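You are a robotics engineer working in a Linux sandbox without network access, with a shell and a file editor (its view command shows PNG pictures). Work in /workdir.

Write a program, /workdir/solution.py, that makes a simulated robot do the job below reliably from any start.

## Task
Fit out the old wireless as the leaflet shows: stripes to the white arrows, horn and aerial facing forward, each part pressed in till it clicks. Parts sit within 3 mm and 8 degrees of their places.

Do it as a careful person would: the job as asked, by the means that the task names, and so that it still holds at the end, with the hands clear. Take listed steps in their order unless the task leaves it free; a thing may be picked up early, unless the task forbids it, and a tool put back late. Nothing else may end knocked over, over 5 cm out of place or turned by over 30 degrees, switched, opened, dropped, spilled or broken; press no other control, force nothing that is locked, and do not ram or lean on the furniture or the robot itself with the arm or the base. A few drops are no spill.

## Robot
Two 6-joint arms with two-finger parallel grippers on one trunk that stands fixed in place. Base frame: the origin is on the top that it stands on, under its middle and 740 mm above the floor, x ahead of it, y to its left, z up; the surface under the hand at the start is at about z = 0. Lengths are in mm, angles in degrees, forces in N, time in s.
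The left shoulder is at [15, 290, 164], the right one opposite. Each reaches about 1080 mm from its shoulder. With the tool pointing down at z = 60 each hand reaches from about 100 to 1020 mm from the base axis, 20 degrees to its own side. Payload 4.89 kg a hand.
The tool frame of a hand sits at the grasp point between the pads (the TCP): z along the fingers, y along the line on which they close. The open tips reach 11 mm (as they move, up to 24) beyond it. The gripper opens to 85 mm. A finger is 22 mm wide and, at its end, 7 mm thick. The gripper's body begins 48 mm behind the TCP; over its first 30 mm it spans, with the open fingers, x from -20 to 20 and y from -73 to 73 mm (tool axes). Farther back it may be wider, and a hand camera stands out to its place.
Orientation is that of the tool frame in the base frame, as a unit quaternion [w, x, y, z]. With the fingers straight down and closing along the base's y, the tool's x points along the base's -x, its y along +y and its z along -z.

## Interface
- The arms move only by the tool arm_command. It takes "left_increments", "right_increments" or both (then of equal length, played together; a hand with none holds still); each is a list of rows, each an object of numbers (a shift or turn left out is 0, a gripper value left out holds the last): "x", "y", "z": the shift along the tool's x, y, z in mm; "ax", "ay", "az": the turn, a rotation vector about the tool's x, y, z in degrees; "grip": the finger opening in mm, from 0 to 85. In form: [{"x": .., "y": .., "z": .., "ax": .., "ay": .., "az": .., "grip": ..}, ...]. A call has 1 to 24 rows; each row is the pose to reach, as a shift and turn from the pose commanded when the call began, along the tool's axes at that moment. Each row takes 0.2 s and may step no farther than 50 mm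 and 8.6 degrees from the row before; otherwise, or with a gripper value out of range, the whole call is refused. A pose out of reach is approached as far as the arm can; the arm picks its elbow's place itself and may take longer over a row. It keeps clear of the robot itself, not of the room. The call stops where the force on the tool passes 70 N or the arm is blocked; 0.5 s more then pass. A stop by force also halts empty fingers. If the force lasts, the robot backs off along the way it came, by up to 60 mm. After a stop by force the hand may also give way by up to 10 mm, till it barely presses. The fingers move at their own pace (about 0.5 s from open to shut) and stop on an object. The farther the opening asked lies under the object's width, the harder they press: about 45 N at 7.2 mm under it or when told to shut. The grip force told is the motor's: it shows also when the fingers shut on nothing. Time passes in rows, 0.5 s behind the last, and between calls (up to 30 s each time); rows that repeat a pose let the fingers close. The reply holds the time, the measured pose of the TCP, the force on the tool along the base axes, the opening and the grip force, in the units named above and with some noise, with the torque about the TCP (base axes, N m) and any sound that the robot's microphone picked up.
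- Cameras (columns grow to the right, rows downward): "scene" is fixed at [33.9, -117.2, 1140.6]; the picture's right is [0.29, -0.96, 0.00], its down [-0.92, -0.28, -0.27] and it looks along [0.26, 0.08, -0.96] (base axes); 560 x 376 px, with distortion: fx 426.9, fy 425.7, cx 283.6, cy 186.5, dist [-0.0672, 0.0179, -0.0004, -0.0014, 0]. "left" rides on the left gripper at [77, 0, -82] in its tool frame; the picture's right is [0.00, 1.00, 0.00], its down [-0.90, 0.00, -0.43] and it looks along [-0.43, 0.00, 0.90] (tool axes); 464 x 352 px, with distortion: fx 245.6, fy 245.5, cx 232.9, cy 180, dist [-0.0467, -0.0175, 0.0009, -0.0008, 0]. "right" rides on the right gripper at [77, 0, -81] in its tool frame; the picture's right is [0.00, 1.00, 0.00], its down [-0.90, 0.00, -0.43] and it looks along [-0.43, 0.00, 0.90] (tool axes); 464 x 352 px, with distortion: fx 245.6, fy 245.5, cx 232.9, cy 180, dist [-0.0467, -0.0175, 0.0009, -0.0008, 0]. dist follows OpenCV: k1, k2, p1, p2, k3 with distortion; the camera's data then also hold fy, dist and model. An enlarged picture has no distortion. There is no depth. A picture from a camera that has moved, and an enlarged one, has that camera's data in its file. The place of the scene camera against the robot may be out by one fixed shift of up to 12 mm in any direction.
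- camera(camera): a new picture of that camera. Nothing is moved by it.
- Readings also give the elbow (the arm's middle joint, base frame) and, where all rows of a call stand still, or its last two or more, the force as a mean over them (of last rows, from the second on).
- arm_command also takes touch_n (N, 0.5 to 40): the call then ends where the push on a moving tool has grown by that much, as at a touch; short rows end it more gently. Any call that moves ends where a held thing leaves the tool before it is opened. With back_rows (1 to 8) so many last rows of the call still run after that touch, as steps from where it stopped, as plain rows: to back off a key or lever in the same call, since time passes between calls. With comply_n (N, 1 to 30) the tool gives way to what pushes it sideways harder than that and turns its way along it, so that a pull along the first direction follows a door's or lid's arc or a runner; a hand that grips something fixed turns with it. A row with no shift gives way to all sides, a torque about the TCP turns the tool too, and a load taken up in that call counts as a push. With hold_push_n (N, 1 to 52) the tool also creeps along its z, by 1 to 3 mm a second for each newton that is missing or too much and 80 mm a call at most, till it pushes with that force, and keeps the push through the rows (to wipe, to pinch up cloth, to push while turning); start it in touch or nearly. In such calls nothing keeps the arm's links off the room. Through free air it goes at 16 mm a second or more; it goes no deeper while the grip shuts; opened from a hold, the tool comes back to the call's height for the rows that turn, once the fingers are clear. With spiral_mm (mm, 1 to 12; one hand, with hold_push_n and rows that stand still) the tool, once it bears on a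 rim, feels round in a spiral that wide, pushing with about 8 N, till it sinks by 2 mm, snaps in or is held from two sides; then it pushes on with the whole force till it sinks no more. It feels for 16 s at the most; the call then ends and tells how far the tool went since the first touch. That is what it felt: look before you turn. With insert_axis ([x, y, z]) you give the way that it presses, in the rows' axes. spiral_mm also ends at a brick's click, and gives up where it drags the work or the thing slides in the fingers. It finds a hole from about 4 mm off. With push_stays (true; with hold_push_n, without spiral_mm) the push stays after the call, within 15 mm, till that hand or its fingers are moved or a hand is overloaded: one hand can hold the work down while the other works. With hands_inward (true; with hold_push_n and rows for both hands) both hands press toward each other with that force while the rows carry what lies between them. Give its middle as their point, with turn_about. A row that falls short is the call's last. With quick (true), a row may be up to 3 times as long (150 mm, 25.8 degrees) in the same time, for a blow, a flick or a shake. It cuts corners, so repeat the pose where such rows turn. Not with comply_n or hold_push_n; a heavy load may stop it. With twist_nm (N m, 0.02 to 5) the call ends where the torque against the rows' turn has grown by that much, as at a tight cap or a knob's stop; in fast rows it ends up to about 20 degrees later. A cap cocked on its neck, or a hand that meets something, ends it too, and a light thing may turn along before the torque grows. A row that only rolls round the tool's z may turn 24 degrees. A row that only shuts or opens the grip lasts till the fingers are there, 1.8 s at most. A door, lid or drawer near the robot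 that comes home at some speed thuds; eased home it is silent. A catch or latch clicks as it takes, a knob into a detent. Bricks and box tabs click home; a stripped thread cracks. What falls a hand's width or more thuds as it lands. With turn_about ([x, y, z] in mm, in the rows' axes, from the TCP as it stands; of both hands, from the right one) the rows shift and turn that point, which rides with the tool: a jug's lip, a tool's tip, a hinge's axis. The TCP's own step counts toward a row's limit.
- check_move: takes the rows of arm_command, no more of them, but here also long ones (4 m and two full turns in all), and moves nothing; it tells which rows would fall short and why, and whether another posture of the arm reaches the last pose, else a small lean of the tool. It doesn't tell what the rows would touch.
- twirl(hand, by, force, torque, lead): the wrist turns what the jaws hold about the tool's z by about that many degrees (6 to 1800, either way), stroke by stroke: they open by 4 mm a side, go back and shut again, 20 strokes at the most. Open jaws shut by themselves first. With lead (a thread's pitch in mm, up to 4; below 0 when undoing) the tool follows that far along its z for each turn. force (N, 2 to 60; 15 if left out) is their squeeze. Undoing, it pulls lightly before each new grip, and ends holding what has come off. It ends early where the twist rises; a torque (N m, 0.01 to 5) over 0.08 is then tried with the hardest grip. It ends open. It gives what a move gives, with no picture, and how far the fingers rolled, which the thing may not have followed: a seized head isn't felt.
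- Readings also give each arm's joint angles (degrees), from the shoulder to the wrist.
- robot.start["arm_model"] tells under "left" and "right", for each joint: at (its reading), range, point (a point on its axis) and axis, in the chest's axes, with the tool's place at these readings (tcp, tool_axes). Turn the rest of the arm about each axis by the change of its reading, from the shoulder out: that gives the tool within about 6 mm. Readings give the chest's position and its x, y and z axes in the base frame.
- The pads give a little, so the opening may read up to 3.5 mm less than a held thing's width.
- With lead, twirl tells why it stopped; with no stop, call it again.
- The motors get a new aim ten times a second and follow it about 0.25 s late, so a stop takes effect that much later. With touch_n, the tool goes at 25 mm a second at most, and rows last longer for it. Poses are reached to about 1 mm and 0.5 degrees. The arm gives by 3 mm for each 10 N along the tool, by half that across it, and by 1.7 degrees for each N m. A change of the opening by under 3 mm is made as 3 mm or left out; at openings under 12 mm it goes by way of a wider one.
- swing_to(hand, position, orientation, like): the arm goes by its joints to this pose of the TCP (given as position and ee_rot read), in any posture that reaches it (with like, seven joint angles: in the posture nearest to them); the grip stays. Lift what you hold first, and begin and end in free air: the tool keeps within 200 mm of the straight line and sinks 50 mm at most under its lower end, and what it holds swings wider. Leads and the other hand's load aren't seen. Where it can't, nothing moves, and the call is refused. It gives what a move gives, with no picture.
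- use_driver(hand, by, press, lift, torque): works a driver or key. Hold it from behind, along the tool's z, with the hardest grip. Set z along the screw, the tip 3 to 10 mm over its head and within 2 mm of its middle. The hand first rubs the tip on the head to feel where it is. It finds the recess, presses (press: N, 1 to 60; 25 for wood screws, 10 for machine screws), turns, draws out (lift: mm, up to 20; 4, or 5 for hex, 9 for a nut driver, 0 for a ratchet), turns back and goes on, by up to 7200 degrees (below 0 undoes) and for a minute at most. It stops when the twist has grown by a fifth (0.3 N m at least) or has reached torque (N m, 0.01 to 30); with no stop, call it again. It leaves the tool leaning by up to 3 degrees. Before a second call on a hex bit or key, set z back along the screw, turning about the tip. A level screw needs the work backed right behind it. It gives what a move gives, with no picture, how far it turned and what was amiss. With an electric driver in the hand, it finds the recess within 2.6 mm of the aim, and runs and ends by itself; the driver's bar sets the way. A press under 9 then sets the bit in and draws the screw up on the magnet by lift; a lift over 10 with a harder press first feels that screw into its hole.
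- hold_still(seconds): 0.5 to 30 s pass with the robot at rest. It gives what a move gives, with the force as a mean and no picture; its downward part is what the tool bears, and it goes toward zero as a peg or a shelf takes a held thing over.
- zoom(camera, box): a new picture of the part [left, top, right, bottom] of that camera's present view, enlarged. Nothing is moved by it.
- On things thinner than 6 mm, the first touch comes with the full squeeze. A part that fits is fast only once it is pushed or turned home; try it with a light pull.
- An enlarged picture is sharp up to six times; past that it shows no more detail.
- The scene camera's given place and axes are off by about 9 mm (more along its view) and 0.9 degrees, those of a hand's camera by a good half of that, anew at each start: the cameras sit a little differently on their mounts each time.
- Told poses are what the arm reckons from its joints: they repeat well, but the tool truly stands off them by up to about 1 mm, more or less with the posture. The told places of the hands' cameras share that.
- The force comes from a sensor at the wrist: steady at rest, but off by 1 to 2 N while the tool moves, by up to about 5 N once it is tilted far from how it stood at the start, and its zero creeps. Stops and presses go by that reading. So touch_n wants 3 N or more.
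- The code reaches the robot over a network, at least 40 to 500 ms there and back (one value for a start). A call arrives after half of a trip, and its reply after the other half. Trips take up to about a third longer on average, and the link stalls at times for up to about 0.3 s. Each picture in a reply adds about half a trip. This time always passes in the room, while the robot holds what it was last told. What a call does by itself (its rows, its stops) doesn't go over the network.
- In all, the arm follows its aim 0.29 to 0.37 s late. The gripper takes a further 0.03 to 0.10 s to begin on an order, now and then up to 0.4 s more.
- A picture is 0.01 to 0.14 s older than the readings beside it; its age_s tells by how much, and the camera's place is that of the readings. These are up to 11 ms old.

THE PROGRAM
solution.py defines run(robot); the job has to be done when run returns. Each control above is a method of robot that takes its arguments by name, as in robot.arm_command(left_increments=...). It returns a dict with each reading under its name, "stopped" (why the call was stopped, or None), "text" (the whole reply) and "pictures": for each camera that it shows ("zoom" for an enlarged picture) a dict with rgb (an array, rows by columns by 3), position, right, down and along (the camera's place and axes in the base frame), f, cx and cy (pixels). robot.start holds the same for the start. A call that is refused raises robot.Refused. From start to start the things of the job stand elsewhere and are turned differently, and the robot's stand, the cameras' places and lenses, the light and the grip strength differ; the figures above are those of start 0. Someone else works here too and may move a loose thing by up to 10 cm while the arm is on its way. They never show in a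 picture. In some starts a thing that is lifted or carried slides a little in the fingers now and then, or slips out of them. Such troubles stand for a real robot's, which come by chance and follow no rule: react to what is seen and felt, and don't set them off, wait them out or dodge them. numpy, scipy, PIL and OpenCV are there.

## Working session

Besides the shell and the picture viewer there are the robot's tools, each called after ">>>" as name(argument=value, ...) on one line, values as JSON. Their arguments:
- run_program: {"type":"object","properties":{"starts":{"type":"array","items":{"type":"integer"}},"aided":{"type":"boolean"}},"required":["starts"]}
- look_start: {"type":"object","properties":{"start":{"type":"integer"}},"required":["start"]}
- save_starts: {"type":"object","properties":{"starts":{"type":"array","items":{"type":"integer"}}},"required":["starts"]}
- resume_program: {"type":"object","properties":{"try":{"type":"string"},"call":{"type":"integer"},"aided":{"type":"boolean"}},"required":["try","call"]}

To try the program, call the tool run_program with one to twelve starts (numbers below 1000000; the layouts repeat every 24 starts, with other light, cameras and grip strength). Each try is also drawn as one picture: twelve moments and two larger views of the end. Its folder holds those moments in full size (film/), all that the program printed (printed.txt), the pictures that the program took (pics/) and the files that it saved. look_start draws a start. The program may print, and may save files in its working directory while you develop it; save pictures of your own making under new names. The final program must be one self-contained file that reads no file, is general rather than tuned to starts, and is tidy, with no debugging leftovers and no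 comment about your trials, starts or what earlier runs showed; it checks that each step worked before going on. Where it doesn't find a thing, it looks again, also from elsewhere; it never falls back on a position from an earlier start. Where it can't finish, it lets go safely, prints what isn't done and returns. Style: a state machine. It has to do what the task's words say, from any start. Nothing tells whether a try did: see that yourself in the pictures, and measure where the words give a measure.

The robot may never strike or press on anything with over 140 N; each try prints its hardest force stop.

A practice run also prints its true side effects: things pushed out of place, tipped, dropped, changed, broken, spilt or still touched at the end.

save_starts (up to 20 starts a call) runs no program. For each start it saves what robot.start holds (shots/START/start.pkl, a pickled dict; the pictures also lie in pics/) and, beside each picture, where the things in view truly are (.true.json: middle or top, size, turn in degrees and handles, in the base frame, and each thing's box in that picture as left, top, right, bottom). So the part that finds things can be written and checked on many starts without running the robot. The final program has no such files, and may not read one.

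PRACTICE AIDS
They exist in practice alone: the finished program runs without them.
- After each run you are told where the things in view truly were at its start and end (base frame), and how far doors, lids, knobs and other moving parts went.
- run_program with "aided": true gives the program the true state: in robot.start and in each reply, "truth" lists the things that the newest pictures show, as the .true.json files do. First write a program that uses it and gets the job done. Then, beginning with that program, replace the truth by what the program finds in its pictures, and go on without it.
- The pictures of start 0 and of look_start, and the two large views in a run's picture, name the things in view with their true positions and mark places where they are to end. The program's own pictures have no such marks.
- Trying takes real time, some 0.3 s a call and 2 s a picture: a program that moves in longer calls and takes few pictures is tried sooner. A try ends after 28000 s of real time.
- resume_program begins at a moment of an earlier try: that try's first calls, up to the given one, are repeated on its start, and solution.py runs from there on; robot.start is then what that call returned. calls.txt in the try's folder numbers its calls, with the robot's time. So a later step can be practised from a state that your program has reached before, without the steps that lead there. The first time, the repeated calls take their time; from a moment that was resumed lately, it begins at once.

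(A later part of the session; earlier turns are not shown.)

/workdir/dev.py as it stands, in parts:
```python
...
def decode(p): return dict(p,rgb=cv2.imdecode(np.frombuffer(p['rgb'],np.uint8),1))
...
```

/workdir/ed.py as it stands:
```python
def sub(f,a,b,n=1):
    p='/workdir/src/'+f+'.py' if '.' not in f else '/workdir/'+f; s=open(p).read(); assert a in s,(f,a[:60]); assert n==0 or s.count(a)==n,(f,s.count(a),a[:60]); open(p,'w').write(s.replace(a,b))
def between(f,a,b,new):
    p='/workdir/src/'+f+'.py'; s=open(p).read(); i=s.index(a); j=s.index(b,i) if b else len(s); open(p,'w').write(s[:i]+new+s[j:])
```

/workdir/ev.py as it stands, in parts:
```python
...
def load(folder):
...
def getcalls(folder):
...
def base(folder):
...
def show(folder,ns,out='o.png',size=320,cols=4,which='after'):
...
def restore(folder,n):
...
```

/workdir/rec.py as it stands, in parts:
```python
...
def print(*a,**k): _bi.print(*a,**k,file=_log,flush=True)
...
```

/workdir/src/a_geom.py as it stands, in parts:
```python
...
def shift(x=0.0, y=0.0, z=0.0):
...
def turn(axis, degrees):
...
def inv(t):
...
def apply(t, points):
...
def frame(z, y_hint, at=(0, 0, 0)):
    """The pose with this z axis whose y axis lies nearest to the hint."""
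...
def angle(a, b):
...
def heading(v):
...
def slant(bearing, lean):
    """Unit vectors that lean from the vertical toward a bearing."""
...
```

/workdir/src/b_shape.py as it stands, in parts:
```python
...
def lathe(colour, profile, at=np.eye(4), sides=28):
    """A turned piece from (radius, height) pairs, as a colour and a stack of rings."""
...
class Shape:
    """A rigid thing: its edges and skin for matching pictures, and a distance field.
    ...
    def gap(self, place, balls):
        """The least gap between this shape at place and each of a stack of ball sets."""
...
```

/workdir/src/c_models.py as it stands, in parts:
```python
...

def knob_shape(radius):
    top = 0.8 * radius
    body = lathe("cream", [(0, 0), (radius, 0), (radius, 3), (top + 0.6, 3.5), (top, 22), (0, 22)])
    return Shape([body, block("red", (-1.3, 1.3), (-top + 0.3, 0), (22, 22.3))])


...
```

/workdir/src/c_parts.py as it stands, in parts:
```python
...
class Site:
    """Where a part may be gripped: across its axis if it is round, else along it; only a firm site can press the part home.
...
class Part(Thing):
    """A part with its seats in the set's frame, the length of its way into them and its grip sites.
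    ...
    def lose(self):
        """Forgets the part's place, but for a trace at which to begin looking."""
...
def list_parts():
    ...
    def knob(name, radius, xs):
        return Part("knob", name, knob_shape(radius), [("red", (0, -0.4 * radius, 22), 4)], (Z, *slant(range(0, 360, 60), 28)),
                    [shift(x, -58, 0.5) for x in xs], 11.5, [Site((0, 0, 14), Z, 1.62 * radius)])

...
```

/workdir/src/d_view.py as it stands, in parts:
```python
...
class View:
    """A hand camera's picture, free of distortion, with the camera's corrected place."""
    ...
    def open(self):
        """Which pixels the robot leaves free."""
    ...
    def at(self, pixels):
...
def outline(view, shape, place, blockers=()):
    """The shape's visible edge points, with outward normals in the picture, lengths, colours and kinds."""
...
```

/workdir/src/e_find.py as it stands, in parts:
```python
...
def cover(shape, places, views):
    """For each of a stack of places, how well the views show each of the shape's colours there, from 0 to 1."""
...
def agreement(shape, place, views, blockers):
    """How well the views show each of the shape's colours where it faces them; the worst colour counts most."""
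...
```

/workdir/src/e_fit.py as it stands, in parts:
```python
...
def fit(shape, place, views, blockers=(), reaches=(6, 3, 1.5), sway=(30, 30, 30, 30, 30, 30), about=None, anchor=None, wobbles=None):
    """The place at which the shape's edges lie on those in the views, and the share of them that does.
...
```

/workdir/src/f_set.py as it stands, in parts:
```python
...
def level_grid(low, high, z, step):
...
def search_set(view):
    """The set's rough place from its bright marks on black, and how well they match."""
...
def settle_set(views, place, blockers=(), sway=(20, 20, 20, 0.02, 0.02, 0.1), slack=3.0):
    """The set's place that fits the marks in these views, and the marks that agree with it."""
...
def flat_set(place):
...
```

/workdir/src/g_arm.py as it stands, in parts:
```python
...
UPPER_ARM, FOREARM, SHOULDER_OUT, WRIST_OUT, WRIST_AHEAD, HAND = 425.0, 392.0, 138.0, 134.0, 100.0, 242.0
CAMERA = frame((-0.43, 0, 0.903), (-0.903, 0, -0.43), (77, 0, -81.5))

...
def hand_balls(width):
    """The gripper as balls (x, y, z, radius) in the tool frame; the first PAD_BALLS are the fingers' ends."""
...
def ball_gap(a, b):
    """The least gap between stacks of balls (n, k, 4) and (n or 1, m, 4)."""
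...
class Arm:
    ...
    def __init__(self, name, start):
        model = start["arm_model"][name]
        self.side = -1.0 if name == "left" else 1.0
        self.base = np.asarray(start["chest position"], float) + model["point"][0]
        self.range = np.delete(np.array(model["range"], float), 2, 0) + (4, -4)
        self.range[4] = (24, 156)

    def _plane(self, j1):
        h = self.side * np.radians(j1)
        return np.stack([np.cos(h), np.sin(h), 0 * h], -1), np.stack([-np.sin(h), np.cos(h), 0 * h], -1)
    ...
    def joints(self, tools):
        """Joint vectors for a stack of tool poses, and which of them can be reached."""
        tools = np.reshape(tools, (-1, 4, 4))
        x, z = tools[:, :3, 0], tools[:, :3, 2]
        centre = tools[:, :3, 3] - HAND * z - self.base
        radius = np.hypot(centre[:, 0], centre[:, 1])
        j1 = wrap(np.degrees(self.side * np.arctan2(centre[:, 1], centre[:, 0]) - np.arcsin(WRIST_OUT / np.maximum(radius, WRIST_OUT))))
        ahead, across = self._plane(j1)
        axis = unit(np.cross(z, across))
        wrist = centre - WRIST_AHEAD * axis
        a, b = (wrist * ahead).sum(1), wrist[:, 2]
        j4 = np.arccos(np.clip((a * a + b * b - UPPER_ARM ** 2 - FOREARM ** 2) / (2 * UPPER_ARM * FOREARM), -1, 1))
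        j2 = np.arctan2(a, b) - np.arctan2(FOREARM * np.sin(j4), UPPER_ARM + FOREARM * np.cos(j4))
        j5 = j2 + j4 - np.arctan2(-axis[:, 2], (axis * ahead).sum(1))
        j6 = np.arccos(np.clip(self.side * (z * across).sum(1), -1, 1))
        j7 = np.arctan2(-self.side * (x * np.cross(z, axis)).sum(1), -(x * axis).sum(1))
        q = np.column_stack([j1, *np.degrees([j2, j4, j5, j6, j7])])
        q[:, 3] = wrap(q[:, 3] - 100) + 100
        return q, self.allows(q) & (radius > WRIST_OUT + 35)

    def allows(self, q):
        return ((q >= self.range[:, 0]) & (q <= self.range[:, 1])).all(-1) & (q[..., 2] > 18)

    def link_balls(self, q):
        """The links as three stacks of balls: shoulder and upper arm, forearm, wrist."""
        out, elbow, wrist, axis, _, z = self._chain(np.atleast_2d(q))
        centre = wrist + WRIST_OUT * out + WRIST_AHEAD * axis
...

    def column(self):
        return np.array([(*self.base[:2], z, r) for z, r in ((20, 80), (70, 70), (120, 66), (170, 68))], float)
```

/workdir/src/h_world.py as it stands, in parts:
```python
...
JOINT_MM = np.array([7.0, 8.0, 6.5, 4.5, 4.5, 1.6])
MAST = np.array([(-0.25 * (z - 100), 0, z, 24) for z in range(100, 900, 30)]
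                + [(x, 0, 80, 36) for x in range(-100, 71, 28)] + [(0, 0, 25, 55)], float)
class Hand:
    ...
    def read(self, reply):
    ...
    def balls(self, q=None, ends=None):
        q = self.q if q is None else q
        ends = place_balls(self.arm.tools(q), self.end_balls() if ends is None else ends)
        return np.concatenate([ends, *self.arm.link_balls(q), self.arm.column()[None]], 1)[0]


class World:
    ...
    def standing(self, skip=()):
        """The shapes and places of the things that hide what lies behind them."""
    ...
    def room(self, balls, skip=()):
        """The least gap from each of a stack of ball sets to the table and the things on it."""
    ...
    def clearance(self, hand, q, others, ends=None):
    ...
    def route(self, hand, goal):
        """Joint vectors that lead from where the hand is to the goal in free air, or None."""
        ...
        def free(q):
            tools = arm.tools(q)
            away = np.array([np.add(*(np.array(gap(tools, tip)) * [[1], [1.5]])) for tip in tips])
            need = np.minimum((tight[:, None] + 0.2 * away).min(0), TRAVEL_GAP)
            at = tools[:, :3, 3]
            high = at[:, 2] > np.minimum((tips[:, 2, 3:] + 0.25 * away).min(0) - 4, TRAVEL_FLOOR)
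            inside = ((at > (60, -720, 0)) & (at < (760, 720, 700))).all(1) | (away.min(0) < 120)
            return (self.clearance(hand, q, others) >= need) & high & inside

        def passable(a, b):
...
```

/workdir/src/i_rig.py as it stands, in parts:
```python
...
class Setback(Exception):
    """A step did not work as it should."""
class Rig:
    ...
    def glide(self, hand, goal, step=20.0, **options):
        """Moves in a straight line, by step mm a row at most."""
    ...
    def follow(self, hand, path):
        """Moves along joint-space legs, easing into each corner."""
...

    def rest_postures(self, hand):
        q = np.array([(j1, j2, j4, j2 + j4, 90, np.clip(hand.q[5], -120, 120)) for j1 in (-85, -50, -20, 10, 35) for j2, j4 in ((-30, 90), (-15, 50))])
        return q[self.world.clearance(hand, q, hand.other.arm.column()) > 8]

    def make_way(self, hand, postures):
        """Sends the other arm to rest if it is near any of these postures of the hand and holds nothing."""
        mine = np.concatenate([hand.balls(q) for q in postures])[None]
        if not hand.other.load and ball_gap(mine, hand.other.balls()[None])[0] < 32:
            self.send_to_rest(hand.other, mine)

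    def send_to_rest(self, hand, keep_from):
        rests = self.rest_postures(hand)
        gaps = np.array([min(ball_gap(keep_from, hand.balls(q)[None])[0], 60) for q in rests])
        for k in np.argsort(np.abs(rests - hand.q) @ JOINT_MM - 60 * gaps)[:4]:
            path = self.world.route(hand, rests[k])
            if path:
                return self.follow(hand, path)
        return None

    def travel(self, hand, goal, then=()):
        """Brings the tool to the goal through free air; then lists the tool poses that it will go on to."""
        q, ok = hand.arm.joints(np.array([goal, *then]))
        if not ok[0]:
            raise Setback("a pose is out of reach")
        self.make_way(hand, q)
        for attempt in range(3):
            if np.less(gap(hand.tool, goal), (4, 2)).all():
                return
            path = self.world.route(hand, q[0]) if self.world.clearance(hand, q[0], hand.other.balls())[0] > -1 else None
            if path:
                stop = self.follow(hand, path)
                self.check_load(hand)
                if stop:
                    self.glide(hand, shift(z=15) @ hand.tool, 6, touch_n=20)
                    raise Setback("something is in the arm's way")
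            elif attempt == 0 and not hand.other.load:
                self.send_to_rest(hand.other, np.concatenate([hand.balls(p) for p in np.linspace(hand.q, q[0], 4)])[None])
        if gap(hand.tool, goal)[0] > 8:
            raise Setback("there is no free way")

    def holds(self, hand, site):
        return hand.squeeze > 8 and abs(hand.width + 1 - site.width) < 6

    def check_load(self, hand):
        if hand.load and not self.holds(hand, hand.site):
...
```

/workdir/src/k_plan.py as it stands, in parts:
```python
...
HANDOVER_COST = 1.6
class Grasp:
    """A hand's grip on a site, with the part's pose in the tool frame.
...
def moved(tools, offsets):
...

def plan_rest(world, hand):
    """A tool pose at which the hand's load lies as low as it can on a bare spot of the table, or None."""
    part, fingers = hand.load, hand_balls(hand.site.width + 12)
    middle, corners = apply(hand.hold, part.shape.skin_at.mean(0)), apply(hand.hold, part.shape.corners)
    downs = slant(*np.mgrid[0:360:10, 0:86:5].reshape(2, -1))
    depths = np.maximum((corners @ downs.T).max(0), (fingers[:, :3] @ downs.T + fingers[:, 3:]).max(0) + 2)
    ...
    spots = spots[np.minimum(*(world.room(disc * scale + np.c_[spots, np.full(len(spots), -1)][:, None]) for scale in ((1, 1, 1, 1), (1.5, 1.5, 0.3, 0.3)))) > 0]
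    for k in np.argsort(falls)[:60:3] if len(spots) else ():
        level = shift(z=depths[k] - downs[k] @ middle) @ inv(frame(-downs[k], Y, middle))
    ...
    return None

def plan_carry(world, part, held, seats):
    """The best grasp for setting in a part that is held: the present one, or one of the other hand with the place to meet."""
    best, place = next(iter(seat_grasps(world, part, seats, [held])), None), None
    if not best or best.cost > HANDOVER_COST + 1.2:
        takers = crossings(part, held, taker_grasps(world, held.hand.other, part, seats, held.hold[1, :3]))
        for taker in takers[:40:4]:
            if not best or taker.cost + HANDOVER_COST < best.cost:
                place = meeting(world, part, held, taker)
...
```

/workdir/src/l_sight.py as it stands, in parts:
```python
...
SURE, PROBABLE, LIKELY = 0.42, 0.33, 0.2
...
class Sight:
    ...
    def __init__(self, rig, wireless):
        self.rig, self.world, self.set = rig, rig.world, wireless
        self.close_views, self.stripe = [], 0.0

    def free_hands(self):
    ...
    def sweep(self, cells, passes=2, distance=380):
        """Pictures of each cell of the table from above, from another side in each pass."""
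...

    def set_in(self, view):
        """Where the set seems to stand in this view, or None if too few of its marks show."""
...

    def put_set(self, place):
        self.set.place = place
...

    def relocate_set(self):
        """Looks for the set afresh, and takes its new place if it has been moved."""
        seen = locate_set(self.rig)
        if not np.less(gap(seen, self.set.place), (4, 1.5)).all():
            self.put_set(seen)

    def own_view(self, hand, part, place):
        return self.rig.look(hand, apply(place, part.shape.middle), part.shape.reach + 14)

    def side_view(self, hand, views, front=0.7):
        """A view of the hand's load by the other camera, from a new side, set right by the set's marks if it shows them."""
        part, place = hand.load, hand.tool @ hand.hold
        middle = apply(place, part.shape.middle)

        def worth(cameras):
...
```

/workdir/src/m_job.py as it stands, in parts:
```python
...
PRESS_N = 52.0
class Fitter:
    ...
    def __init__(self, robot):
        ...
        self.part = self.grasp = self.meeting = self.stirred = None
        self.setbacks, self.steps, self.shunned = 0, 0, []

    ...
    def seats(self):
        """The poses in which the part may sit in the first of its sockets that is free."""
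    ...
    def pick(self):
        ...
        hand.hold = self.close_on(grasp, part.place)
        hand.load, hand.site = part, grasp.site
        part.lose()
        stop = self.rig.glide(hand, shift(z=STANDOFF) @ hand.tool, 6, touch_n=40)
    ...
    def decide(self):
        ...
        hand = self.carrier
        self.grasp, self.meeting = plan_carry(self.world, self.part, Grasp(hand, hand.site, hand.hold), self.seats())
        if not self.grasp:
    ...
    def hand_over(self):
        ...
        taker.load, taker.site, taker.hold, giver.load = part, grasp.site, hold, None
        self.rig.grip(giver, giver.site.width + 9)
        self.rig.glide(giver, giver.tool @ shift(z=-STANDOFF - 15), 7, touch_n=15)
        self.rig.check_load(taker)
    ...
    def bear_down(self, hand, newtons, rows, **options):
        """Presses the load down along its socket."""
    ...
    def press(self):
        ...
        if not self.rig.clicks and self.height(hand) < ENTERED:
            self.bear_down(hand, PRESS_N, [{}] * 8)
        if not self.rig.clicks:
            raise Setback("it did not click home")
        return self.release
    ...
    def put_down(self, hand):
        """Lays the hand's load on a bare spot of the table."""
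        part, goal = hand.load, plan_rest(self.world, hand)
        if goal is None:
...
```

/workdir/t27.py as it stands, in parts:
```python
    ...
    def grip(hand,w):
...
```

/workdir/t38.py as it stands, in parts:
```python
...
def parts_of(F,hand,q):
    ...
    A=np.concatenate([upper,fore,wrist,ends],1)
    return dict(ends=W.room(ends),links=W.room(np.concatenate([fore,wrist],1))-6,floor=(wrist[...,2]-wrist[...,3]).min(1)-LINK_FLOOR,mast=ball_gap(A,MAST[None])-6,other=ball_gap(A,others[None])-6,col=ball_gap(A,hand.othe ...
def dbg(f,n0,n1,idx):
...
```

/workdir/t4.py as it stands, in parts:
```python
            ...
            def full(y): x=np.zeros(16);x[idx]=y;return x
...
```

```bash
cd /workdir; rm -rf src_bak2; cp -r src src_bak2; cat > x1.py <<'EOF'
from ed import *
# knobs
sub('c_models','''def knob_shape(radius):
    top = 0.8 * radius
    body = lathe("cream", [(0, 0), (radius, 0), (radius, 3), (top + 0.6, 3.5), (top, 22), (0, 22)])''','''def knob_shape(radius):
    top = 0.8 * radius
    body = lathe("cream", [(0, 0), (radius, 0), (radius, 3), (top + 0.4, 3.5), (top, 22), (0, 22)])''')
sub('c_parts','''        return Part("knob", name, knob_shape(radius), [("red", (0, -0.4 * radius, 22), 4)], (Z, *slant(range(0, 360, 60), 28)),
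                    [shift(x, -58, 0.5) for x in xs], 11.5, [Site((0, 0, 14), Z, 1.62 * radius)])''',
'''        flats = [Site((0, 0, 14), way, 1.58 * radius, round=False) for way in slant(range(15, 180, 30), 90)]
        return Part("knob", name, knob_shape(radius), [("red", (0, -0.4 * radius, 22), 4)], (Z, *slant(range(0, 360, 60), 28)),
                    [shift(x, -58, 0.5) for x in xs], 11.5, flats)''')
# arm
sub('g_arm','''        return q, self.allows(q) & (radius > WRIST_OUT + 35)

    def allows(self, q):
        return ((q >= self.range[:, 0]) & (q <= self.range[:, 1])).all(-1) & (q[..., 2] > 18)
''','''        return q, self.allows(q)

    def allows(self, q):
        """Which postures lie within the joints' ranges and away from the singular ones."""
        j2, j4, j5 = np.radians(q[:, 1:4].T)
        ahead = UPPER_ARM * np.sin(j2) + FOREARM * np.sin(j2 + j4) + WRIST_AHEAD * np.cos(j2 + j4 - j5)
        return ((q >= self.range[:, 0]) & (q <= self.range[:, 1])).all(1) & (q[:, 2] > 18) & (ahead > 100)
''')
sub('g_arm','''        self.range[4] = (24, 156)
''','''        self.range[4] = (24, 156)
        self.column = np.array([(*self.base[:2], z, r) for z, r in ((20, 80), (70, 70), (120, 66), (170, 68))], float)
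        self.tucked = np.concatenate([self.column, self.link_balls(RESTS[0])[0][0]])
''')
between('g_arm','''
    def column(self):''',None,'')
sub('g_arm','''CAMERA = frame(''','''RESTS = np.array([(j1, j2, j4, j2 + j4, 90, 0) for j2, j4 in ((-20, 47), (-15, 50), (-30, 90)) for j1 in (60, 35, 10, -20, -50, -85)], float)
CAMERA = frame(''')
for f in ('h_world','i_rig','k_plan','m_job'):
    p='/workdir/src/'+f+'.py'; s=open(p).read(); s=s.replace('other.arm.column()','other.arm.tucked').replace('arm.column()','arm.column'); open(p,'w').write(s)
sub('h_world','''            inside = ((at > (60, -720, 0)) & (at < (760, 720, 700))).all(1) | (away.min(0) < 120)
            return (self.clearance(hand, q, others) >= need) & high & inside
''','''            inside = ((at > (-60, -720, 0)) & (at < (760, 720, 760))).all(1) & ((at[:, 0] > 60) | (at[:, 2] > 480)) | (away.min(0) < 120)
            return (self.clearance(hand, q, others) >= need) & high & inside & (arm.allows(q) | (away.min(0) < 30))
''')
between('i_rig','    def rest_postures(','    def holds(','''    def make_way(self, hand, postures):
        """Sends the other arm to rest if it is near any of these postures of the hand and holds nothing."""
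        mine = np.concatenate([hand.balls(q) for q in postures])[None]
        if not hand.other.load and ball_gap(mine, hand.other.balls()[None])[0] < 32:
            self.send_to_rest(hand.other, mine)

    def send_to_rest(self, hand, keep_from, enough=60.0):
        """Brings the arm to the nearest of the resting postures that keep farthest, or far enough, from these balls."""
        rests = RESTS + (0, 0, 0, 0, 0, np.clip(hand.q[5], -120, 120))
        rests = rests[self.world.clearance(hand, rests, hand.other.balls()) > 4]
        gaps = np.array([min(ball_gap(keep_from, hand.balls(q)[None, :-len(hand.arm.column)])[0], enough) for q in rests])
        for k in np.argsort(np.abs(rests - hand.q) @ JOINT_MM - 60 * gaps)[:4]:
            path = self.world.route(hand, rests[k])
            if path:
                return self.follow(hand, path)
        return None

    def travel(self, hand, goal, then=()):
        """Brings the tool to the goal through free air; then lists the tool poses that it will go on to."""
        q, ok = hand.arm.joints(np.array([goal, *then]))
        if not ok[0]:
            raise Setback("a pose is out of reach")
        self.make_way(hand, q)
        for attempt in range(4):
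            if np.less(gap(hand.tool, goal), (4, 2)).all():
                return
            path = self.world.route(hand, q[0]) if self.world.clearance(hand, q[0], hand.other.balls())[0] > -1 else None
            if path:
                stop = self.follow(hand, path)
                self.check_load(hand)
                if stop:
                    self.glide(hand, shift(z=15) @ hand.tool, 6, touch_n=20)
                    raise Setback("something is in the arm's way")
            elif attempt < 2 and not hand.other.load:
                way = np.linspace(hand.q, q[0], 5) if attempt == 0 else q
                self.send_to_rest(hand.other, np.concatenate([hand.balls(p) for p in way])[None], 300)
        if gap(hand.tool, goal)[0] > 8:
            raise Setback("there is no free way")

''')
# rest places
between('k_plan','def plan_rest(','    for k in np.argsort(falls)','''def plan_rest(world, hand, boards):
    """A tool pose at which the hand's load lies as low as it can on a bare spot of a board or of the table between them, or None."""
    part, fingers = hand.load, hand_balls(hand.site.width + 12)
    middle, corners = apply(hand.hold, part.shape.skin_at.mean(0)), apply(hand.hold, part.shape.corners)
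    downs = slant(*np.mgrid[0:360:10, 0:86:5].reshape(2, -1))
    depths = np.maximum((corners @ downs.T).max(0), (fingers[:, :3] @ downs.T + fingers[:, 3:]).max(0) + 2)
    falls = depths - downs @ middle + angle(downs, Z) / 30 + 20 * (part.kind == "knob") * (downs @ hand.hold[:3, 2])
    disc = np.array([(*(r * slant(bearing, 90) + 50 * Z), 50) for r in (0, part.shape.reach - 20) for bearing in range(0, 360, 45)])
    right, left = sorted(board.place[1, 3] for board in boards)
    spots = np.concatenate([level_grid((180, right), (601, left), 0, 30.0).reshape(-1, 3)]
                           + [apply(board.place, level_grid((-60, -90), (61, 91), 12, 30.0).reshape(-1, 3)) for board in boards])
    spots = spots[np.minimum(*(world.room(disc * scale + np.c_[spots, np.full(len(spots), -2)][:, None]) for scale in ((1, 1, 1, 1), (1.5, 1.5, 0.3, 0.3)))) > 0]
''')
sub('m_job','plan_rest(self.world, hand)','plan_rest(self.world, hand, self.boards)')
# relax
sub('m_job','''            self.bear_down(hand, PRESS_N, [{}] * 8)
''','''            self.bear_down(hand, PRESS_N, [{}] * 8)
            self.bear_down(hand, 2.0, [{}] * 6)
''')
# set by its fittings
between('l_sight','    def set_in(','    def put_set(','''    def fittings(self):
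        """The fitted parts as one shape in the set's frame, or None."""
        parts = [thing for thing in self.world.things if isinstance(thing, Part) and thing.seat is not None]
        if parts != self.fitted:
            pieces = [(colour, apply(part.seat, rings)) for part in parts for colour, rings in part.shape.pieces if colour != "other"]
            self.fitted, self.fitted_shape = parts, Shape(pieces, 2.0) if parts else None
        return self.fitted_shape

    def set_in(self, view, place=None):
        """Where the set seems to stand in this view, by its marks or else by the parts on it; None if neither show."""
        place, loads = self.set.place if place is None else place, [(h.load.shape, h.tool @ h.hold) for h in self.rig.hands if h.load]
        blockers = self.world.standing([self.set]) + loads
        seen, spots = settle_set([view], place, blockers, (6, 6, 0.7, 0.0005, 0.0005, 0.03), 3.5)
        if len(spots[0]) >= 5 or not self.fittings():
            return seen if len(spots[0]) >= 5 else None
        blockers = [(self.set.shape, place), *loads]
        seen, edges = fit(self.fittings(), place, [view], blockers, (7, 4, 2.5), (4, 4, 0.7, 0.03, 0.03, 0.7), wobbles=[0.05])
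        return seen if edges * np.sqrt(agreement(self.fittings(), seen, [view], blockers)) > PROBABLE else None

''')
between('l_sight','    def relocate_set(','    def own_view(','''    def relocate_set(self):
        """Looks at the set from above, and takes its new place if it has been moved."""
        views = self.sweep([self.set.place[:3, 3]])
        guesses = [self.set.place, flat_set(search_set(views[0])[0])]
        if self.fittings():
            places = np.array([shift(*at) @ self.set.place @ turn(Z, yaw) for at in level_grid((-108, -108), (109, 109), 0, 9.0).reshape(-1, 3) for yaw in range(-24, 25, 4)])
            guesses.append(places[cover(self.fittings(), places, views).argmax()])
        for guess in guesses:
            seen = [place for place in (self.set_in(view, guess) for view in views) if place is not None]
            if seen:
                return self.put_set(flat_set(seen[0])) if gap(seen[0], self.set.place)[0] > 4 else None
        return None

''')
sub('l_sight','''        self.close_views, self.stripe = [], 0.0
''','''        self.close_views, self.stripe, self.fitted, self.fitted_shape = [], 0.0, [], None
''')
EOF
python x1.py; grep -n "column" src/*.py | cut -c1-170; cat > t39.py <<'EOF'
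from ev import *
import time
for f,n0,a,b in (('runs/014_start1',562,563,590),('runs/014_start5',598,599,625),('runs/014_start3',773,774,800),('runs/014_start3',942,943,965)):
    F=restore(f,n0); C=getcalls(f); t=time.time(); F.sight.fittings(); print('fit',time.time()-t)
    for k in range(a,b+1):
        n,kw,r=C[k]
        if n in('zoom','camera'):
            h=[h for h in F.rig.hands if h.name==kw['camera']][0]; robot=np.concatenate([g.balls(ends=hand_balls(g.width)) for g in F.rig.hands]+[MAST])
            v=View(decode(list(r['pictures'].values())[0]),h,robot); t=time.time()
            loads=[(g.load.shape, g.tool @ g.hold) for g in F.rig.hands if g.load]; B=[(F.set.shape,F.set.place),*loads]; S=F.sight.fittings()
            seen,e=fit(S,F.set.place,[v],B,(7,4,2.5),(4,4,.7,.03,.03,.7),wobbles=[.05]); ag=agreement(S,seen,[v],B); L=outline(v,S,seen,B)[2].sum(); d=inv(F.set.place)@seen
            s2,sp=settle_set([v],F.set.place,F.world.standing([F.set])+loads,(6, 6, 0.7, 0.0005, 0.0005, 0.03), 3.5); d2=inv(F.set.place)@s2
            off=shift(30,20)@F.set.place; s3,e3=fit(S,off,[v],B,(7,4,2.5),(4,4,.7,.03,.03,.7),wobbles=[.05])
            print(k,n[0],h.name[0],'own' if h.load else '   ',f'e{e:.2f} a{ag:.2f} L{L:.0f}',d[:3,3].round(1),round(heading(d[:3,0]),1),'marks',len(sp[0]),d2[:3,3].round(1),f'off {e3*agreement(S,s3,[v],B)**.5:.2f} {time.time()-t:.1f}s')
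        elif 'left_position' in r: F.rig.read(r)
EOF
export OMP_NUM_THREADS=1 OPENBLAS_NUM_THREADS=1; python t39.py
```

```text
src/a_geom.py:62:    return pose(np.column_stack([x, np.cross(z, x), z]), at)
src/b_shape.py:8:    return colour, apply(at, [np.column_stack([r * np.cos(a), r * np.sin(a), 0 * a + z]) for r, z in profile])
src/b_shape.py:43:            (np.concatenate(column) for column in zip(*edges))
src/b_shape.py:46:            (np.concatenate(column) for column in zip(*skin))
src/d_view.py:89:    """Values of an image at a grid (rows, columns, 2) of sub-pixel places."""
src/e_find.py:159:        k, row, column = np.unravel_index(scores.argmax(), scores.shape)
src/e_find.py:160:        at = grid[row, column] * (1, 1, 0)
src/g_arm.py:55:        self.column = np.array([(*self.base[:2], z, r) for z, r in ((20, 80), (70, 70), (120, 66), (170, 68))], float)
src/g_arm.py:56:        self.tucked = np.concatenate([self.column, self.link_balls(RESTS[0])[0][0]])
src/g_arm.py:95:        q = np.column_stack([j1, *np.degrees([j2, j4, j5, j6, j7])])
src/h_world.py:40:        return np.concatenate([ends, *self.arm.link_balls(q), self.arm.column[None]], 1)[0]
src/h_world.py:68:        own = np.concatenate([upper, np.broadcast_to(hand.arm.column, (len(upper), 4, 4))], 1)
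src/i_rig.py:88:        gaps = np.array([min(ball_gap(keep_from, hand.balls(q)[None, :-len(hand.arm.column)])[0], enough) for q in rests])
src/i_rig.py:152:        busy = np.concatenate([MAST] + [h.balls(ends=hand_balls(h.width)) if h.load else h.arm.column for h in self.hands])
fit 0.009613752365112305
564 c r own e0.72 a0.59 L957 [ 0.2  0.1 -0. ] -0.0 marks 1 [0. 0. 0.] off 0.16 1.4s
566 c l     e0.80 a0.74 L2396 [-0.1  0.9  0.5] -0.2 marks 3 [-0.3  1.1 -0.1] off 0.07 0.3s
569 c l     e0.60 a0.47 L215 [-0.2  1.3 -0. ] 0.0 marks 0 [0. 0. 0.] off 0.08 0.1s
571 c l     e0.81 a0.75 L2522 [-0.1  0.9  0.2] -0.2 marks 0 [0. 0. 0.] off 0.09 0.2s
573 c l     e0.79 a0.77 L2901 [0.5 0.9 0.2] -0.3 marks 5 [0.5 1.1 0.4] off 0.08 0.3s
575 c l     e0.76 a0.77 L1979 [-0.6  0.6 -0.2] -0.3 marks 0 [0. 0. 0.] off 0.07 0.9s
578 c r own e0.40 a0.44 L247 [ 0.7  0.5 -0.1] 0.0 marks 0 [0. 0. 0.] off 0.03 0.1s
581 z l     e0.79 a0.96 L409 [ 1.3  0.4 -0.1] 0.4 marks 0 [0. 0. 0.] off 0.04 0.1s
582 c l     e0.77 a0.79 L2798 [0.3 0.8 0.1] -0.1 marks 3 [0.1 0.8 0.8] off 0.09 0.3s
584 c r own e0.75 a0.61 L925 [-0.1  0.   0.1] -0.1 marks 1 [0. 0. 0.] off 0.15 0.1s
587 c l     e0.78 a0.76 L2446 [-0.2  0.9  0.2] -0.2 marks 7 [ 0.1  1.1 -0.2] off 0.07 0.3s
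589 c l     e0.66 a0.47 L667 [-1.   1.4  0.1] -0.0 marks 0 [0. 0. 0.] off 0.11 0.1s
fit 0.009127140045166016
601 c r own e0.65 a0.56 L1756 [-0.7  0.2 -0.2] -0.1 marks 1 [ 0. -0.  0.] off 0.06 1.0s
603 c l     e0.85 a0.73 L2784 [-0.6 -0.3  0.2] 0.1 marks 5 [-0.3 -0.5  0.7] off 0.07 0.3s
605 c l     e0.77 a0.78 L1637 [-0.5 -0.3  0.3] 0.1 marks 0 [ 0. -0.  0.] off 0.05 0.1s
608 c l     e0.75 a0.65 L2418 [ 0.  -0.1  0.1] -0.1 marks 3 [ 0.2 -0.1 -0.5] off 0.05 0.6s
611 c l     e0.84 a0.70 L2473 [-0.3  0.1 -0.1] -0.0 marks 6 [-0.5 -0.2  0.4] off 0.06 0.3s
613 c l     e0.85 a0.60 L2397 [-0.4 -0.2  0.1] 0.1 marks 4 [-0.3 -0.3  0.3] off 0.07 0.3s
616 c r own e0.66 a0.48 L410 [-0.7 -0.8  0.2] 0.2 marks 0 [ 0. -0.  0.] off 0.08 0.1s
619 z l     e0.78 a0.65 L1398 [-0.6 -0.2  0.1] 0.2 marks 3 [-0.7 -0.4 -0.1] off 0.08 0.2s
620 c l     e0.78 a0.61 L834 [-0.5 -0.9  0. ] 0.0 marks 0 [ 0. -0.  0.] off 0.08 0.1s
623 c r own e0.68 a0.50 L1702 [-1.   0.4  0.1] 0.0 marks 0 [ 0. -0.  0.] off 0.06 0.2s
625 c l     e0.83 a0.77 L2757 [-0.6 -0.5  0. ] 0.1 marks 9 [-0.3 -0.3  0.5] off 0.08 0.3s
fit 0.009271621704101562
777 c r own e0.73 a0.59 L2072 [-0.3  0.8  0. ] 0.3 marks 0 [ 0. -0.  0.] off 0.08 1.4s
779 c l     e0.79 a0.68 L2563 [ 1.7  2.3 -0.1] -0.0 marks 0 [ 0. -0.  0.] off 0.05 0.2s
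781 c l     e0.77 a0.75 L2471 [ 1.   1.2 -0. ] 0.3 marks 0 [ 0. -0.  0.] off 0.14 0.2s
784 z l     e0.84 a0.65 L2247 [2.  2.2 0.1] 0.1 marks 7 [ 2.1  2.2 -0.1] off 0.09 0.3s
786 c l     e0.84 a0.74 L2647 [0.7 1.7 0.3] 0.3 marks 7 [0.9 1.8 0.2] off 0.07 0.3s
788 c l     e0.80 a0.77 L2580 [1.2 2.3 0.6] 0.3 marks 6 [ 0.8  1.8 -0.2] off 0.07 0.3s
795 c r own e0.70 a0.59 L969 [-0.  -0.3  0.6] 0.3 marks 1 [ 0. -0.  0.] off 0.15 0.2s
797 z l     e0.74 a0.92 L205 [2.2 1.3 0.1] 0.2 marks 0 [ 0. -0.  0.] off 0.05 0.1s
798 c l     e0.00 a0.00 L0 [ 0.  0. -0.] 0.0 marks 0 [ 0. -0.  0.] off 0.03 0.1s
fit 0.00919198989868164
944 c l own e0.74 a0.61 L2292 [0.4 0.6 0.9] 0.1 marks 4 [ 0.8 -0.4  1.1] off 0.08 1.4s
946 c r     e0.81 a0.74 L2447 [0.5 1.  0.7] 0.1 marks 5 [0.2 0.6 0.3] off 0.06 0.4s
948 c r     e0.77 a0.75 L2707 [-0.1  0.8  0.4] 0.2 marks 1 [ 0. -0.  0.] off 0.08 0.2s
950 c r     e0.82 a0.70 L2781 [-0.1  0.8  0. ] -0.0 marks 6 [-0.1  0.7 -0.2] off 0.13 0.3s
952 c r     e0.84 a0.72 L2856 [-0.2  0.1  0.8] 0.1 marks 5 [-0.4  0.3 -0.1] off 0.08 0.3s
954 c r     e0.81 a0.70 L2596 [-0.3  0.2  0.8] 0.1 marks 3 [0.1 0.  1.1] off 0.08 0.4s
958 c l own e0.75 a0.40 L329 [0.2 1.1 0.1] 0.2 marks 0 [ 0. -0.  0.] off 0.04 0.1s
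960 z r     e0.71 a0.58 L645 [0.  1.8 0.1] 0.6 marks 0 [ 0. -0.  0.] off 0.07 0.1s
961 c r     e0.80 a0.68 L3000 [-0.5  1.4  1. ] 0.1 marks 0 [ 0. -0.  0.] off 0.09 0.2s
963 c l own e0.74 a0.63 L2279 [0.1 0.8 0.7] 0.0 marks 3 [ 0.3 -0.3  1.5] off 0.08 0.3s
965 c r     e0.84 a0.73 L2794 [0.3 0.  0.5] 0.2 marks 6 [0.3 0.1 0.3] off 0.07 0.3s
```

```bash
cd /workdir; cat > x1.py <<'EOF'
from ed import *
sub('k_plan','''def plan_carry(world, part, held, seats):''','''def plan_carry(world, part, held, seats, handover_cost):''')
sub('k_plan','''    if not best or best.cost > HANDOVER_COST + 1.2:''','''    if not best or best.cost > handover_cost + 1.2:''')
sub('k_plan','''            if not best or taker.cost + HANDOVER_COST < best.cost:''','''            if not best or taker.cost + handover_cost < best.cost:''')
sub('m_job','''Grasp(hand, hand.site, hand.hold), self.seats())''','''Grasp(hand, hand.site, hand.hold), self.seats(), HANDOVER_COST * (1 + 2 * self.handovers))''')
sub('m_job','''        self.setbacks, self.steps, self.shunned = 0, 0, []''','''        self.setbacks, self.steps, self.handovers, self.shunned = 0, 0, 0, []''')
sub('m_job','''        hand.load, hand.site = part, grasp.site
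        part.lose()''','''        hand.load, hand.site, self.handovers = part, grasp.site, 0
        part.lose()''')
sub('m_job','''        self.rig.grip(giver, giver.site.width + 9)
''','''        self.handovers += 1
        self.rig.grip(giver, giver.site.width + 9)
''')
EOF
python x1.py; python - <<'EOF'
import pickle
for s in (1,3,4,5):
    S=pickle.load(open(f'/workdir/runs/014_start{s}/states.pkl','rb')); print(s,[(n,v['state'][:3],v['part']) for n,v in S.items() if v['part'] in(9,8,10) and v['state'] in('choose','decide')][:12])
EOF
python build.py rec.py resume=runs/014_start3:746
```

```text
1 [(455, 'dec', 8), (473, 'cho', 8), (489, 'dec', 9), (507, 'cho', 9), (516, 'cho', 10), (526, 'cho', 10), (536, 'cho', 10), (545, 'cho', 10), (562, 'dec', 10), (582, 'dec', 10), (604, 'dec', 10), (653, 'dec', 10)]
3 [(560, 'dec', 8), (577, 'cho', 8), (653, 'cho', 9), (729, 'dec', 9), (746, 'cho', 9), (760, 'dec', 10), (773, 'dec', 10), (798, 'dec', 10), (826, 'dec', 10), (853, 'dec', 10), (878, 'dec', 10), (905, 'dec', 10)]
4 [(527, 'dec', 8), (545, 'cho', 8), (630, 'dec', 9), (650, 'cho', 9), (710, 'dec', 10), (718, 'dec', 10), (728, 'dec', 10), (754, 'dec', 10), (783, 'dec', 10), (791, 'cho', 10), (807, 'cho', 10), (817, 'cho', 10)]
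5 [(501, 'dec', 8), (519, 'cho', 8), (534, 'dec', 9), (558, 'cho', 9), (573, 'dec', 10), (585, 'dec', 10), (598, 'dec', 10), (620, 'dec', 10), (640, 'dec', 10), (660, 'dec', 10), (679, 'dec', 10), (698, 'dec', 10)]
resume at 746 choose
2379 lines
```

>>> resume_program(try="014_start3", call=746, aided=true)

```text
start 3: the program ran to its end; ended at 1813 s after 83 calls; force stops 0; side effects: none; picture: runs/015_start3/film.png
truly, at the start (base frame, mm): wireless set middle [297.0, 58.0, 47.0], turned 10.0 degrees; radio valve middle [419.0, 253.0, 23.0], turned 144.0 degrees; radio valve middle [332.0, 317.0, 28.0], turned -10.0 degrees; radio valve middle [445.0, 416.0, 63.0], turned -82.0 degrees; output valve middle [260.0, 461.0, 27.0], turned -146.0 degrees; plug-in coil middle [288.0, -215.0, 20.0], turned 170.0 degrees; plug-in coil middle [315.0, -332.0, 55.0], turned -99.0 degrees; plug-in coil middle [338.0, -184.0, 58.0], turned -99.0 degrees; small knob middle [208.0, -215.0, 23.0], turned 175.0 degrees; large tuning knob middle [267.0, -319.0, 23.0], turned 88.0 degrees; small knob middle [433.0, -147.0, 18.0], turned 6.0 degrees; loudspeaker horn middle [198.0, 329.0, 51.0], turned -146.0 degrees; frame aerial middle [425.0, -273.0, 110.0], turned -79.0 degrees; leaflet middle [600.0, -265.0, 133.0], turned -90.0 degrees; blue t-shirt middle [602.0, 96.0, 32.0], its own corners (two of the hem, then the upper outer ends) [[681.0, 100.0, 1.0], [609.0, 92.0, 1.0], [553.0, 194.0, 1.0], [657.0, 19.0, 1.0]], the middle of its top edge [518.0, 118.0, 5.0], 20% lying open; coil board middle [326.0, -258.0, 18.0], turned -99.0 degrees
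truly, at the end (base frame, mm): wireless set middle [297.0, 58.0, 47.0], turned 10.0 degrees; radio valve middle [210.0, 101.0, 109.0], turned 10.0 degrees; radio valve middle [261.0, 110.0, 109.0], turned 11.0 degrees; radio valve middle [312.0, 120.0, 109.0], turned 11.0 degrees; output valve middle [363.0, 129.0, 109.0], turned 9.0 degrees; plug-in coil middle [208.0, 41.0, 97.0], turned -171.0 degrees; plug-in coil middle [297.0, 58.0, 101.0], turned 11.0 degrees; plug-in coil middle [385.0, 74.0, 105.0], turned 11.0 degrees; small knob middle [209.0, -17.0, 83.0], turned 11.0 degrees; large tuning knob middle [308.0, 1.0, 83.0], turned 8.0 degrees; small knob middle [406.0, 19.0, 83.0], turned 12.0 degrees; loudspeaker horn middle [149.0, 102.0, 159.0], turned 10.0 degrees; frame aerial middle [422.0, 140.0, 168.0], turned 10.0 degrees
cpu 27 sim 1813.1 calls 829 setbacks [0, 0, 0, 0, 0, 0, 0, 0, 0, 0, 0, 0] fitted 12
```

```bash
cd /workdir; cut -c1-200 runs/015_start3/log.txt; python cl.py 015_start3 783 800 | cut -c1-230
```

```text
[746 1627s] EXAMINE horn
   [750] study horn q0.71 at [215. 358.  54.] err[ 0.   1.5 -0.4] tilt 104/104 yaw -136/-136
[750 1643s] PICK left site 0 depth 10 cost 6.1 lean 23 open 45 w 30.4
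   [756] last look d[-0.  -0.3 -0.4] r[0.1 0.  0. ] err[ 0.4  1.2 -0.6] tilt 105/104 yaw -136/-136
   [761] track 1v q0.56  d[ 0.2 -2.2 -1.2] r[ 1.9  0.  -0.5] err[ 2.4 -0.3 -2. ] tilt 106/104 yaw -136/-136
[761 1673s] HAND_OVER right site 2 depth 10 cost 3.6 lean 30 open 32 w 33.5
   [768] track 2v q0.74  d[ 0.6  0.4 -1.5] r[-0.9  0.   0.2] err[-1.   2.2 -3.1] tilt 81/79 yaw 46/46
   [774] track 1v q0.74  d[-0.4 -1.5  0.8] r[-1.6 -0.3 -0.6] err[ 0.5  0.4 -1.8] tilt 79/79 yaw 46/46
[774 1701s] CARRY right site 2 depth 11 cost 3.4 lean 29 open 26 w 24.6
   [778] set True [-0.1  0.8 -0. ] 0.13
   [780] set True [-0.1 -0.6  0.1] -0.02
   [786] track 2v q0.72  d[0.4 0.8 0.6] r[ 0.5 -0.3  0.7] err[ 0.9 -1.2  0.3] tilt 1/1 yaw 11/11
[786 1727s] PRESS 
     [788] stop:  touch [[-0.1, -0.6, 1.3]]
   [788] height 2.5 off [ 0.7 -0.2] w 24.6
   [788] height 2.5 off [ 0.7 -0.2] w 24.6
   [788] height 2.5 off [ 0.7 -0.2] w 24.6
     [789] heard: snap
   [794] check q0.73 d[-0.8 -1.8  0.4] r[-0.1  0.7 -0.6] err[ 0.1 -0.5 -0.5] tilt 0/0 yaw 10/10
[794 1743s] EXAMINE aerial
   [800] study aerial q0.51 at [ 424. -272.  109.] err[-0.7  0.7 -0.8] tilt 0/0 yaw -79/-79
[800 1756s] PICK left site 0 depth 10 cost 0.7 lean 0 open 23 w 41.3
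   [804] last look d[ 1.   1.5 -0.8] r[ 0.1  0.  -0.1] err[ 0.9  0.  -1.6] tilt 0/0 yaw -79/-79
   [809] track 1v q0.41  d[0.3 0.3 0.7] r[-0.   0.1 -0.4] err[ 0.9  0.1 -1.2] tilt 0/0 yaw -79/-79
[809 1776s] CARRY left site 0 depth 9 cost 0.5 lean 1 open 15 w 8.2
   [811] set True [2.3 0.8 0.1] 0.04
   [813] set True [-0.7  0.2 -0.2] 0.09
   [818] track 2v q0.46  d[0.2 0.5 0.4] r[0.1 0.3 0.2] err[ 1.5  1.3 -0.6] tilt 0/0 yaw 11/10
[818 1789s] PRESS 
   [820] height 0.1 off [-0.4 -0.6] w 8.2
   [820] height 0.1 off [-0.4 -0.6] w 8.2
   [820] height 0.1 off [-0.4 -0.6] w 8.2
     [821] heard: snap
   [826] check q0.33 d[ 0.1 -0.7 -1.6] r[ 0.1  0.4 -0.5] err[0.7 1.7 0.8] tilt 0/0 yaw 10/10
[826 1805s] FINISH 
[829 1813s] REPORT 
The wireless is fitted out.
783 l 5  {} t1726 [341.3, 149.2, 305.7] yaw-29.8 lean40.0 F [0.5, 0.1, -0.6] w 41.3 0.1  
784 hold_still t1727 
785 zoom left 
786 camera left 
787 r 4  {'touch_n': 8} t1730 [144.4, 133.4, 211.5] yaw-175.9 lean29.4 F [0.1, -1.1, -0.4] w 24.6 58.9  
788 r 10  {'touch_n': 5} t1732 [145.2, 133.2, 189.1] yaw-176.3 lean29.1 F [-0.1, -0.6, 1.3] w 24.6 58.5 stopped in row 10 (right hand): the force on the tool changed by as much as was asked; the 
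789 r 8  {'hold_push_n': 52.0} t1735 [144.4, 136.1, 171.1] yaw-176.1 lean29.3 F [-4.4, 1.3, 35.0] w 21.4 58.3  ['heard: snap']
790 r 6  {'hold_push_n': 2.0} t1737 [143.9, 134.8, 171.0] yaw-176.0 lean29.2 F [-3.6, 5.2, 2.1] w 21.4 58.4  
791 r 1 {'grip': 26.0} {} t1738 [143.9, 134.8, 171.0] yaw-176.0 lean29.2 F [-0.3, -0.6, 1.1] w 26.5 0.1  
792 r 11  {'touch_n': 20} t1742 [143.4, 159.8, 218.3] yaw-176.1 lean29.5 F [-0.3, -0.7, 0.9] w 26.5 0.0  
793 hold_still t1743 
794 zoom right 
795 r 24  {} t1749 [489.3, -176.5, 250.6] yaw131.0 lean24.3 F [-0.7, -1.2, 0.6] w 26.5 0.1  
796 r 2  {} t1750 [491.0, -183.7, 243.3] yaw129.7 lean24.7 F [-0.7, -0.9, 0.2] w 26.5 0.1  
797 hold_still t1751 
798 zoom right 
799 r 16  {} t1756 [375.3, -327.9, 270.2] yaw-150.2 lean19.9 F [-0.5, -1.1, -0.4] w 26.5 0.0  
800 zoom right 
```

View /workdir/runs/015_start3/film.png

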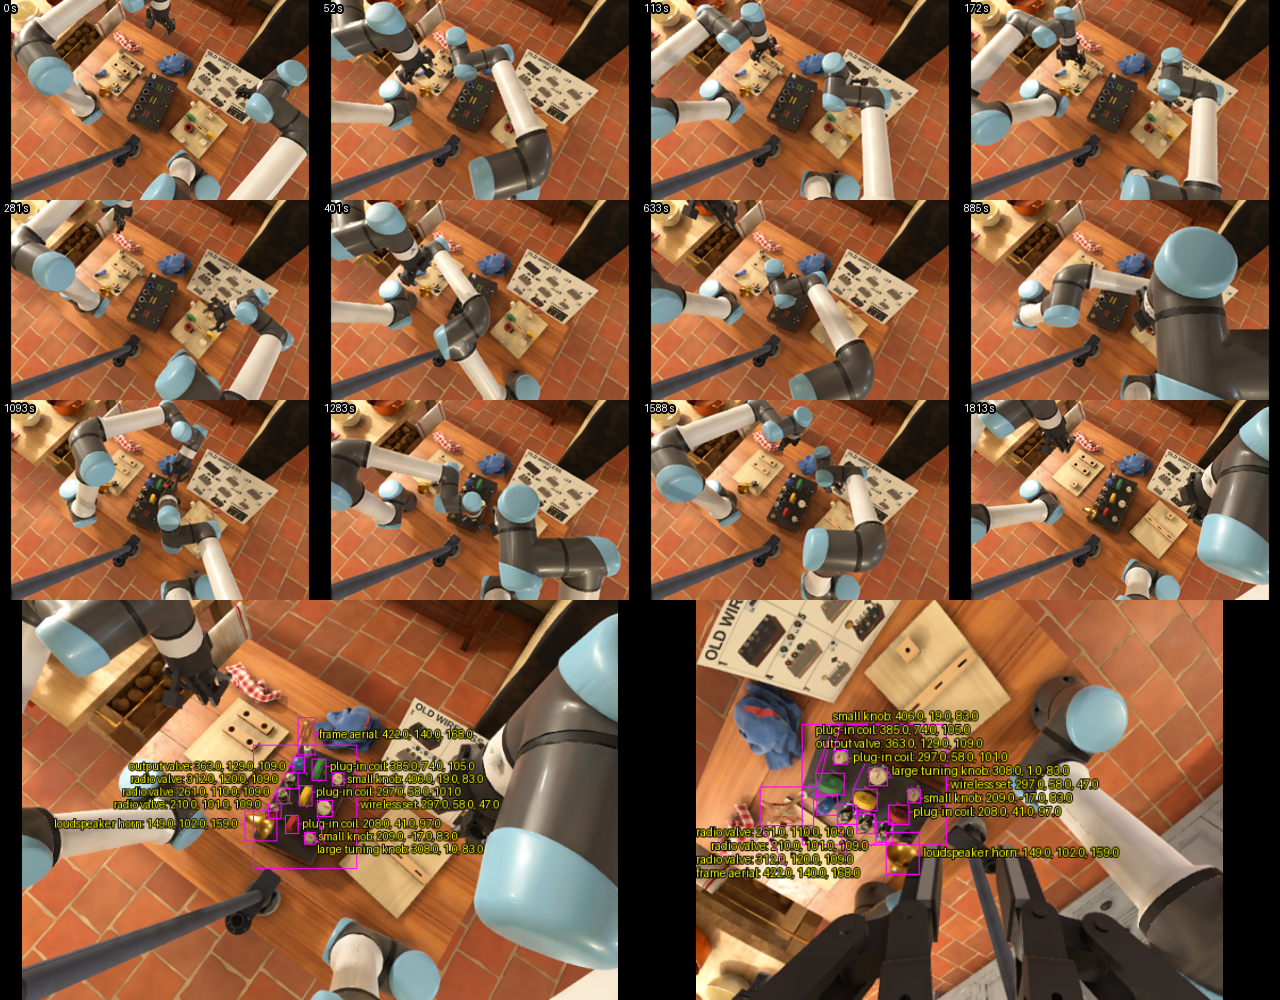

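```bash
cd /workdir; tail -42 runs/014_start0/log.txt | cut -c1-150 | head -30; python - <<'EOF'
from ev import *
E=[e for e in load('runs/014_start0') if e['name']=='study']; print([e['n'] for e in E][-10:])
show('runs/014_start0',[e['n'] for e in E][-2:],size=420,cols=2)
EOF
```

```text
[242 604s] PUSH 
radio valve: the fingers have no room round it
[242 604s] RECOVER 
[243 608s] EXAMINE radio valve
   [248] study radio valve q0.65 at [290. 345.  32.] err[ 0.2  0.  -0.5] tilt 99/100 yaw -116/-116
   [248] stripe 1.03 views 2 elev 62
[248 621s] PUSH 
radio valve: the fingers have no room round it
[248 621s] RECOVER 
[249 624s] EXAMINE radio valve
   [255] study radio valve q0.64 at [290. 345.  33.] err[ 0.4  0.  -0.3] tilt 99/100 yaw -116/-116
   [255] stripe 1.04 views 2 elev 62
[255 638s] PUSH 
radio valve: the fingers have no room round it
[255 638s] RECOVER 
[256 641s] EXAMINE radio valve
   [261] study radio valve q0.64 at [290. 345.  32.] err[ 0.3  0.1 -0.5] tilt 99/100 yaw -116/-116
   [261] stripe 1.03 views 2 elev 62
[261 654s] PUSH 
radio valve: the fingers have no room round it
[261 654s] RECOVER 
[262 657s] EXAMINE radio valve
   [267] study radio valve q0.64 at [290. 345.  33.] err[ 0.4 -0.  -0.4] tilt 99/100 yaw -116/-116
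   [267] stripe 1.04 views 2 elev 61
[267 670s] PUSH 
radio valve: the fingers have no room round it
[267 670s] RECOVER 
[268 673s] EXAMINE radio valve
   [274] study radio valve q0.65 at [290. 345.  33.] err[ 0.3 -0.  -0.4] tilt 99/100 yaw -116/-116
   [274] stripe 1.03 views 2 elev 61
[182, 231, 236, 242, 248, 255, 261, 267, 274, 280]
```

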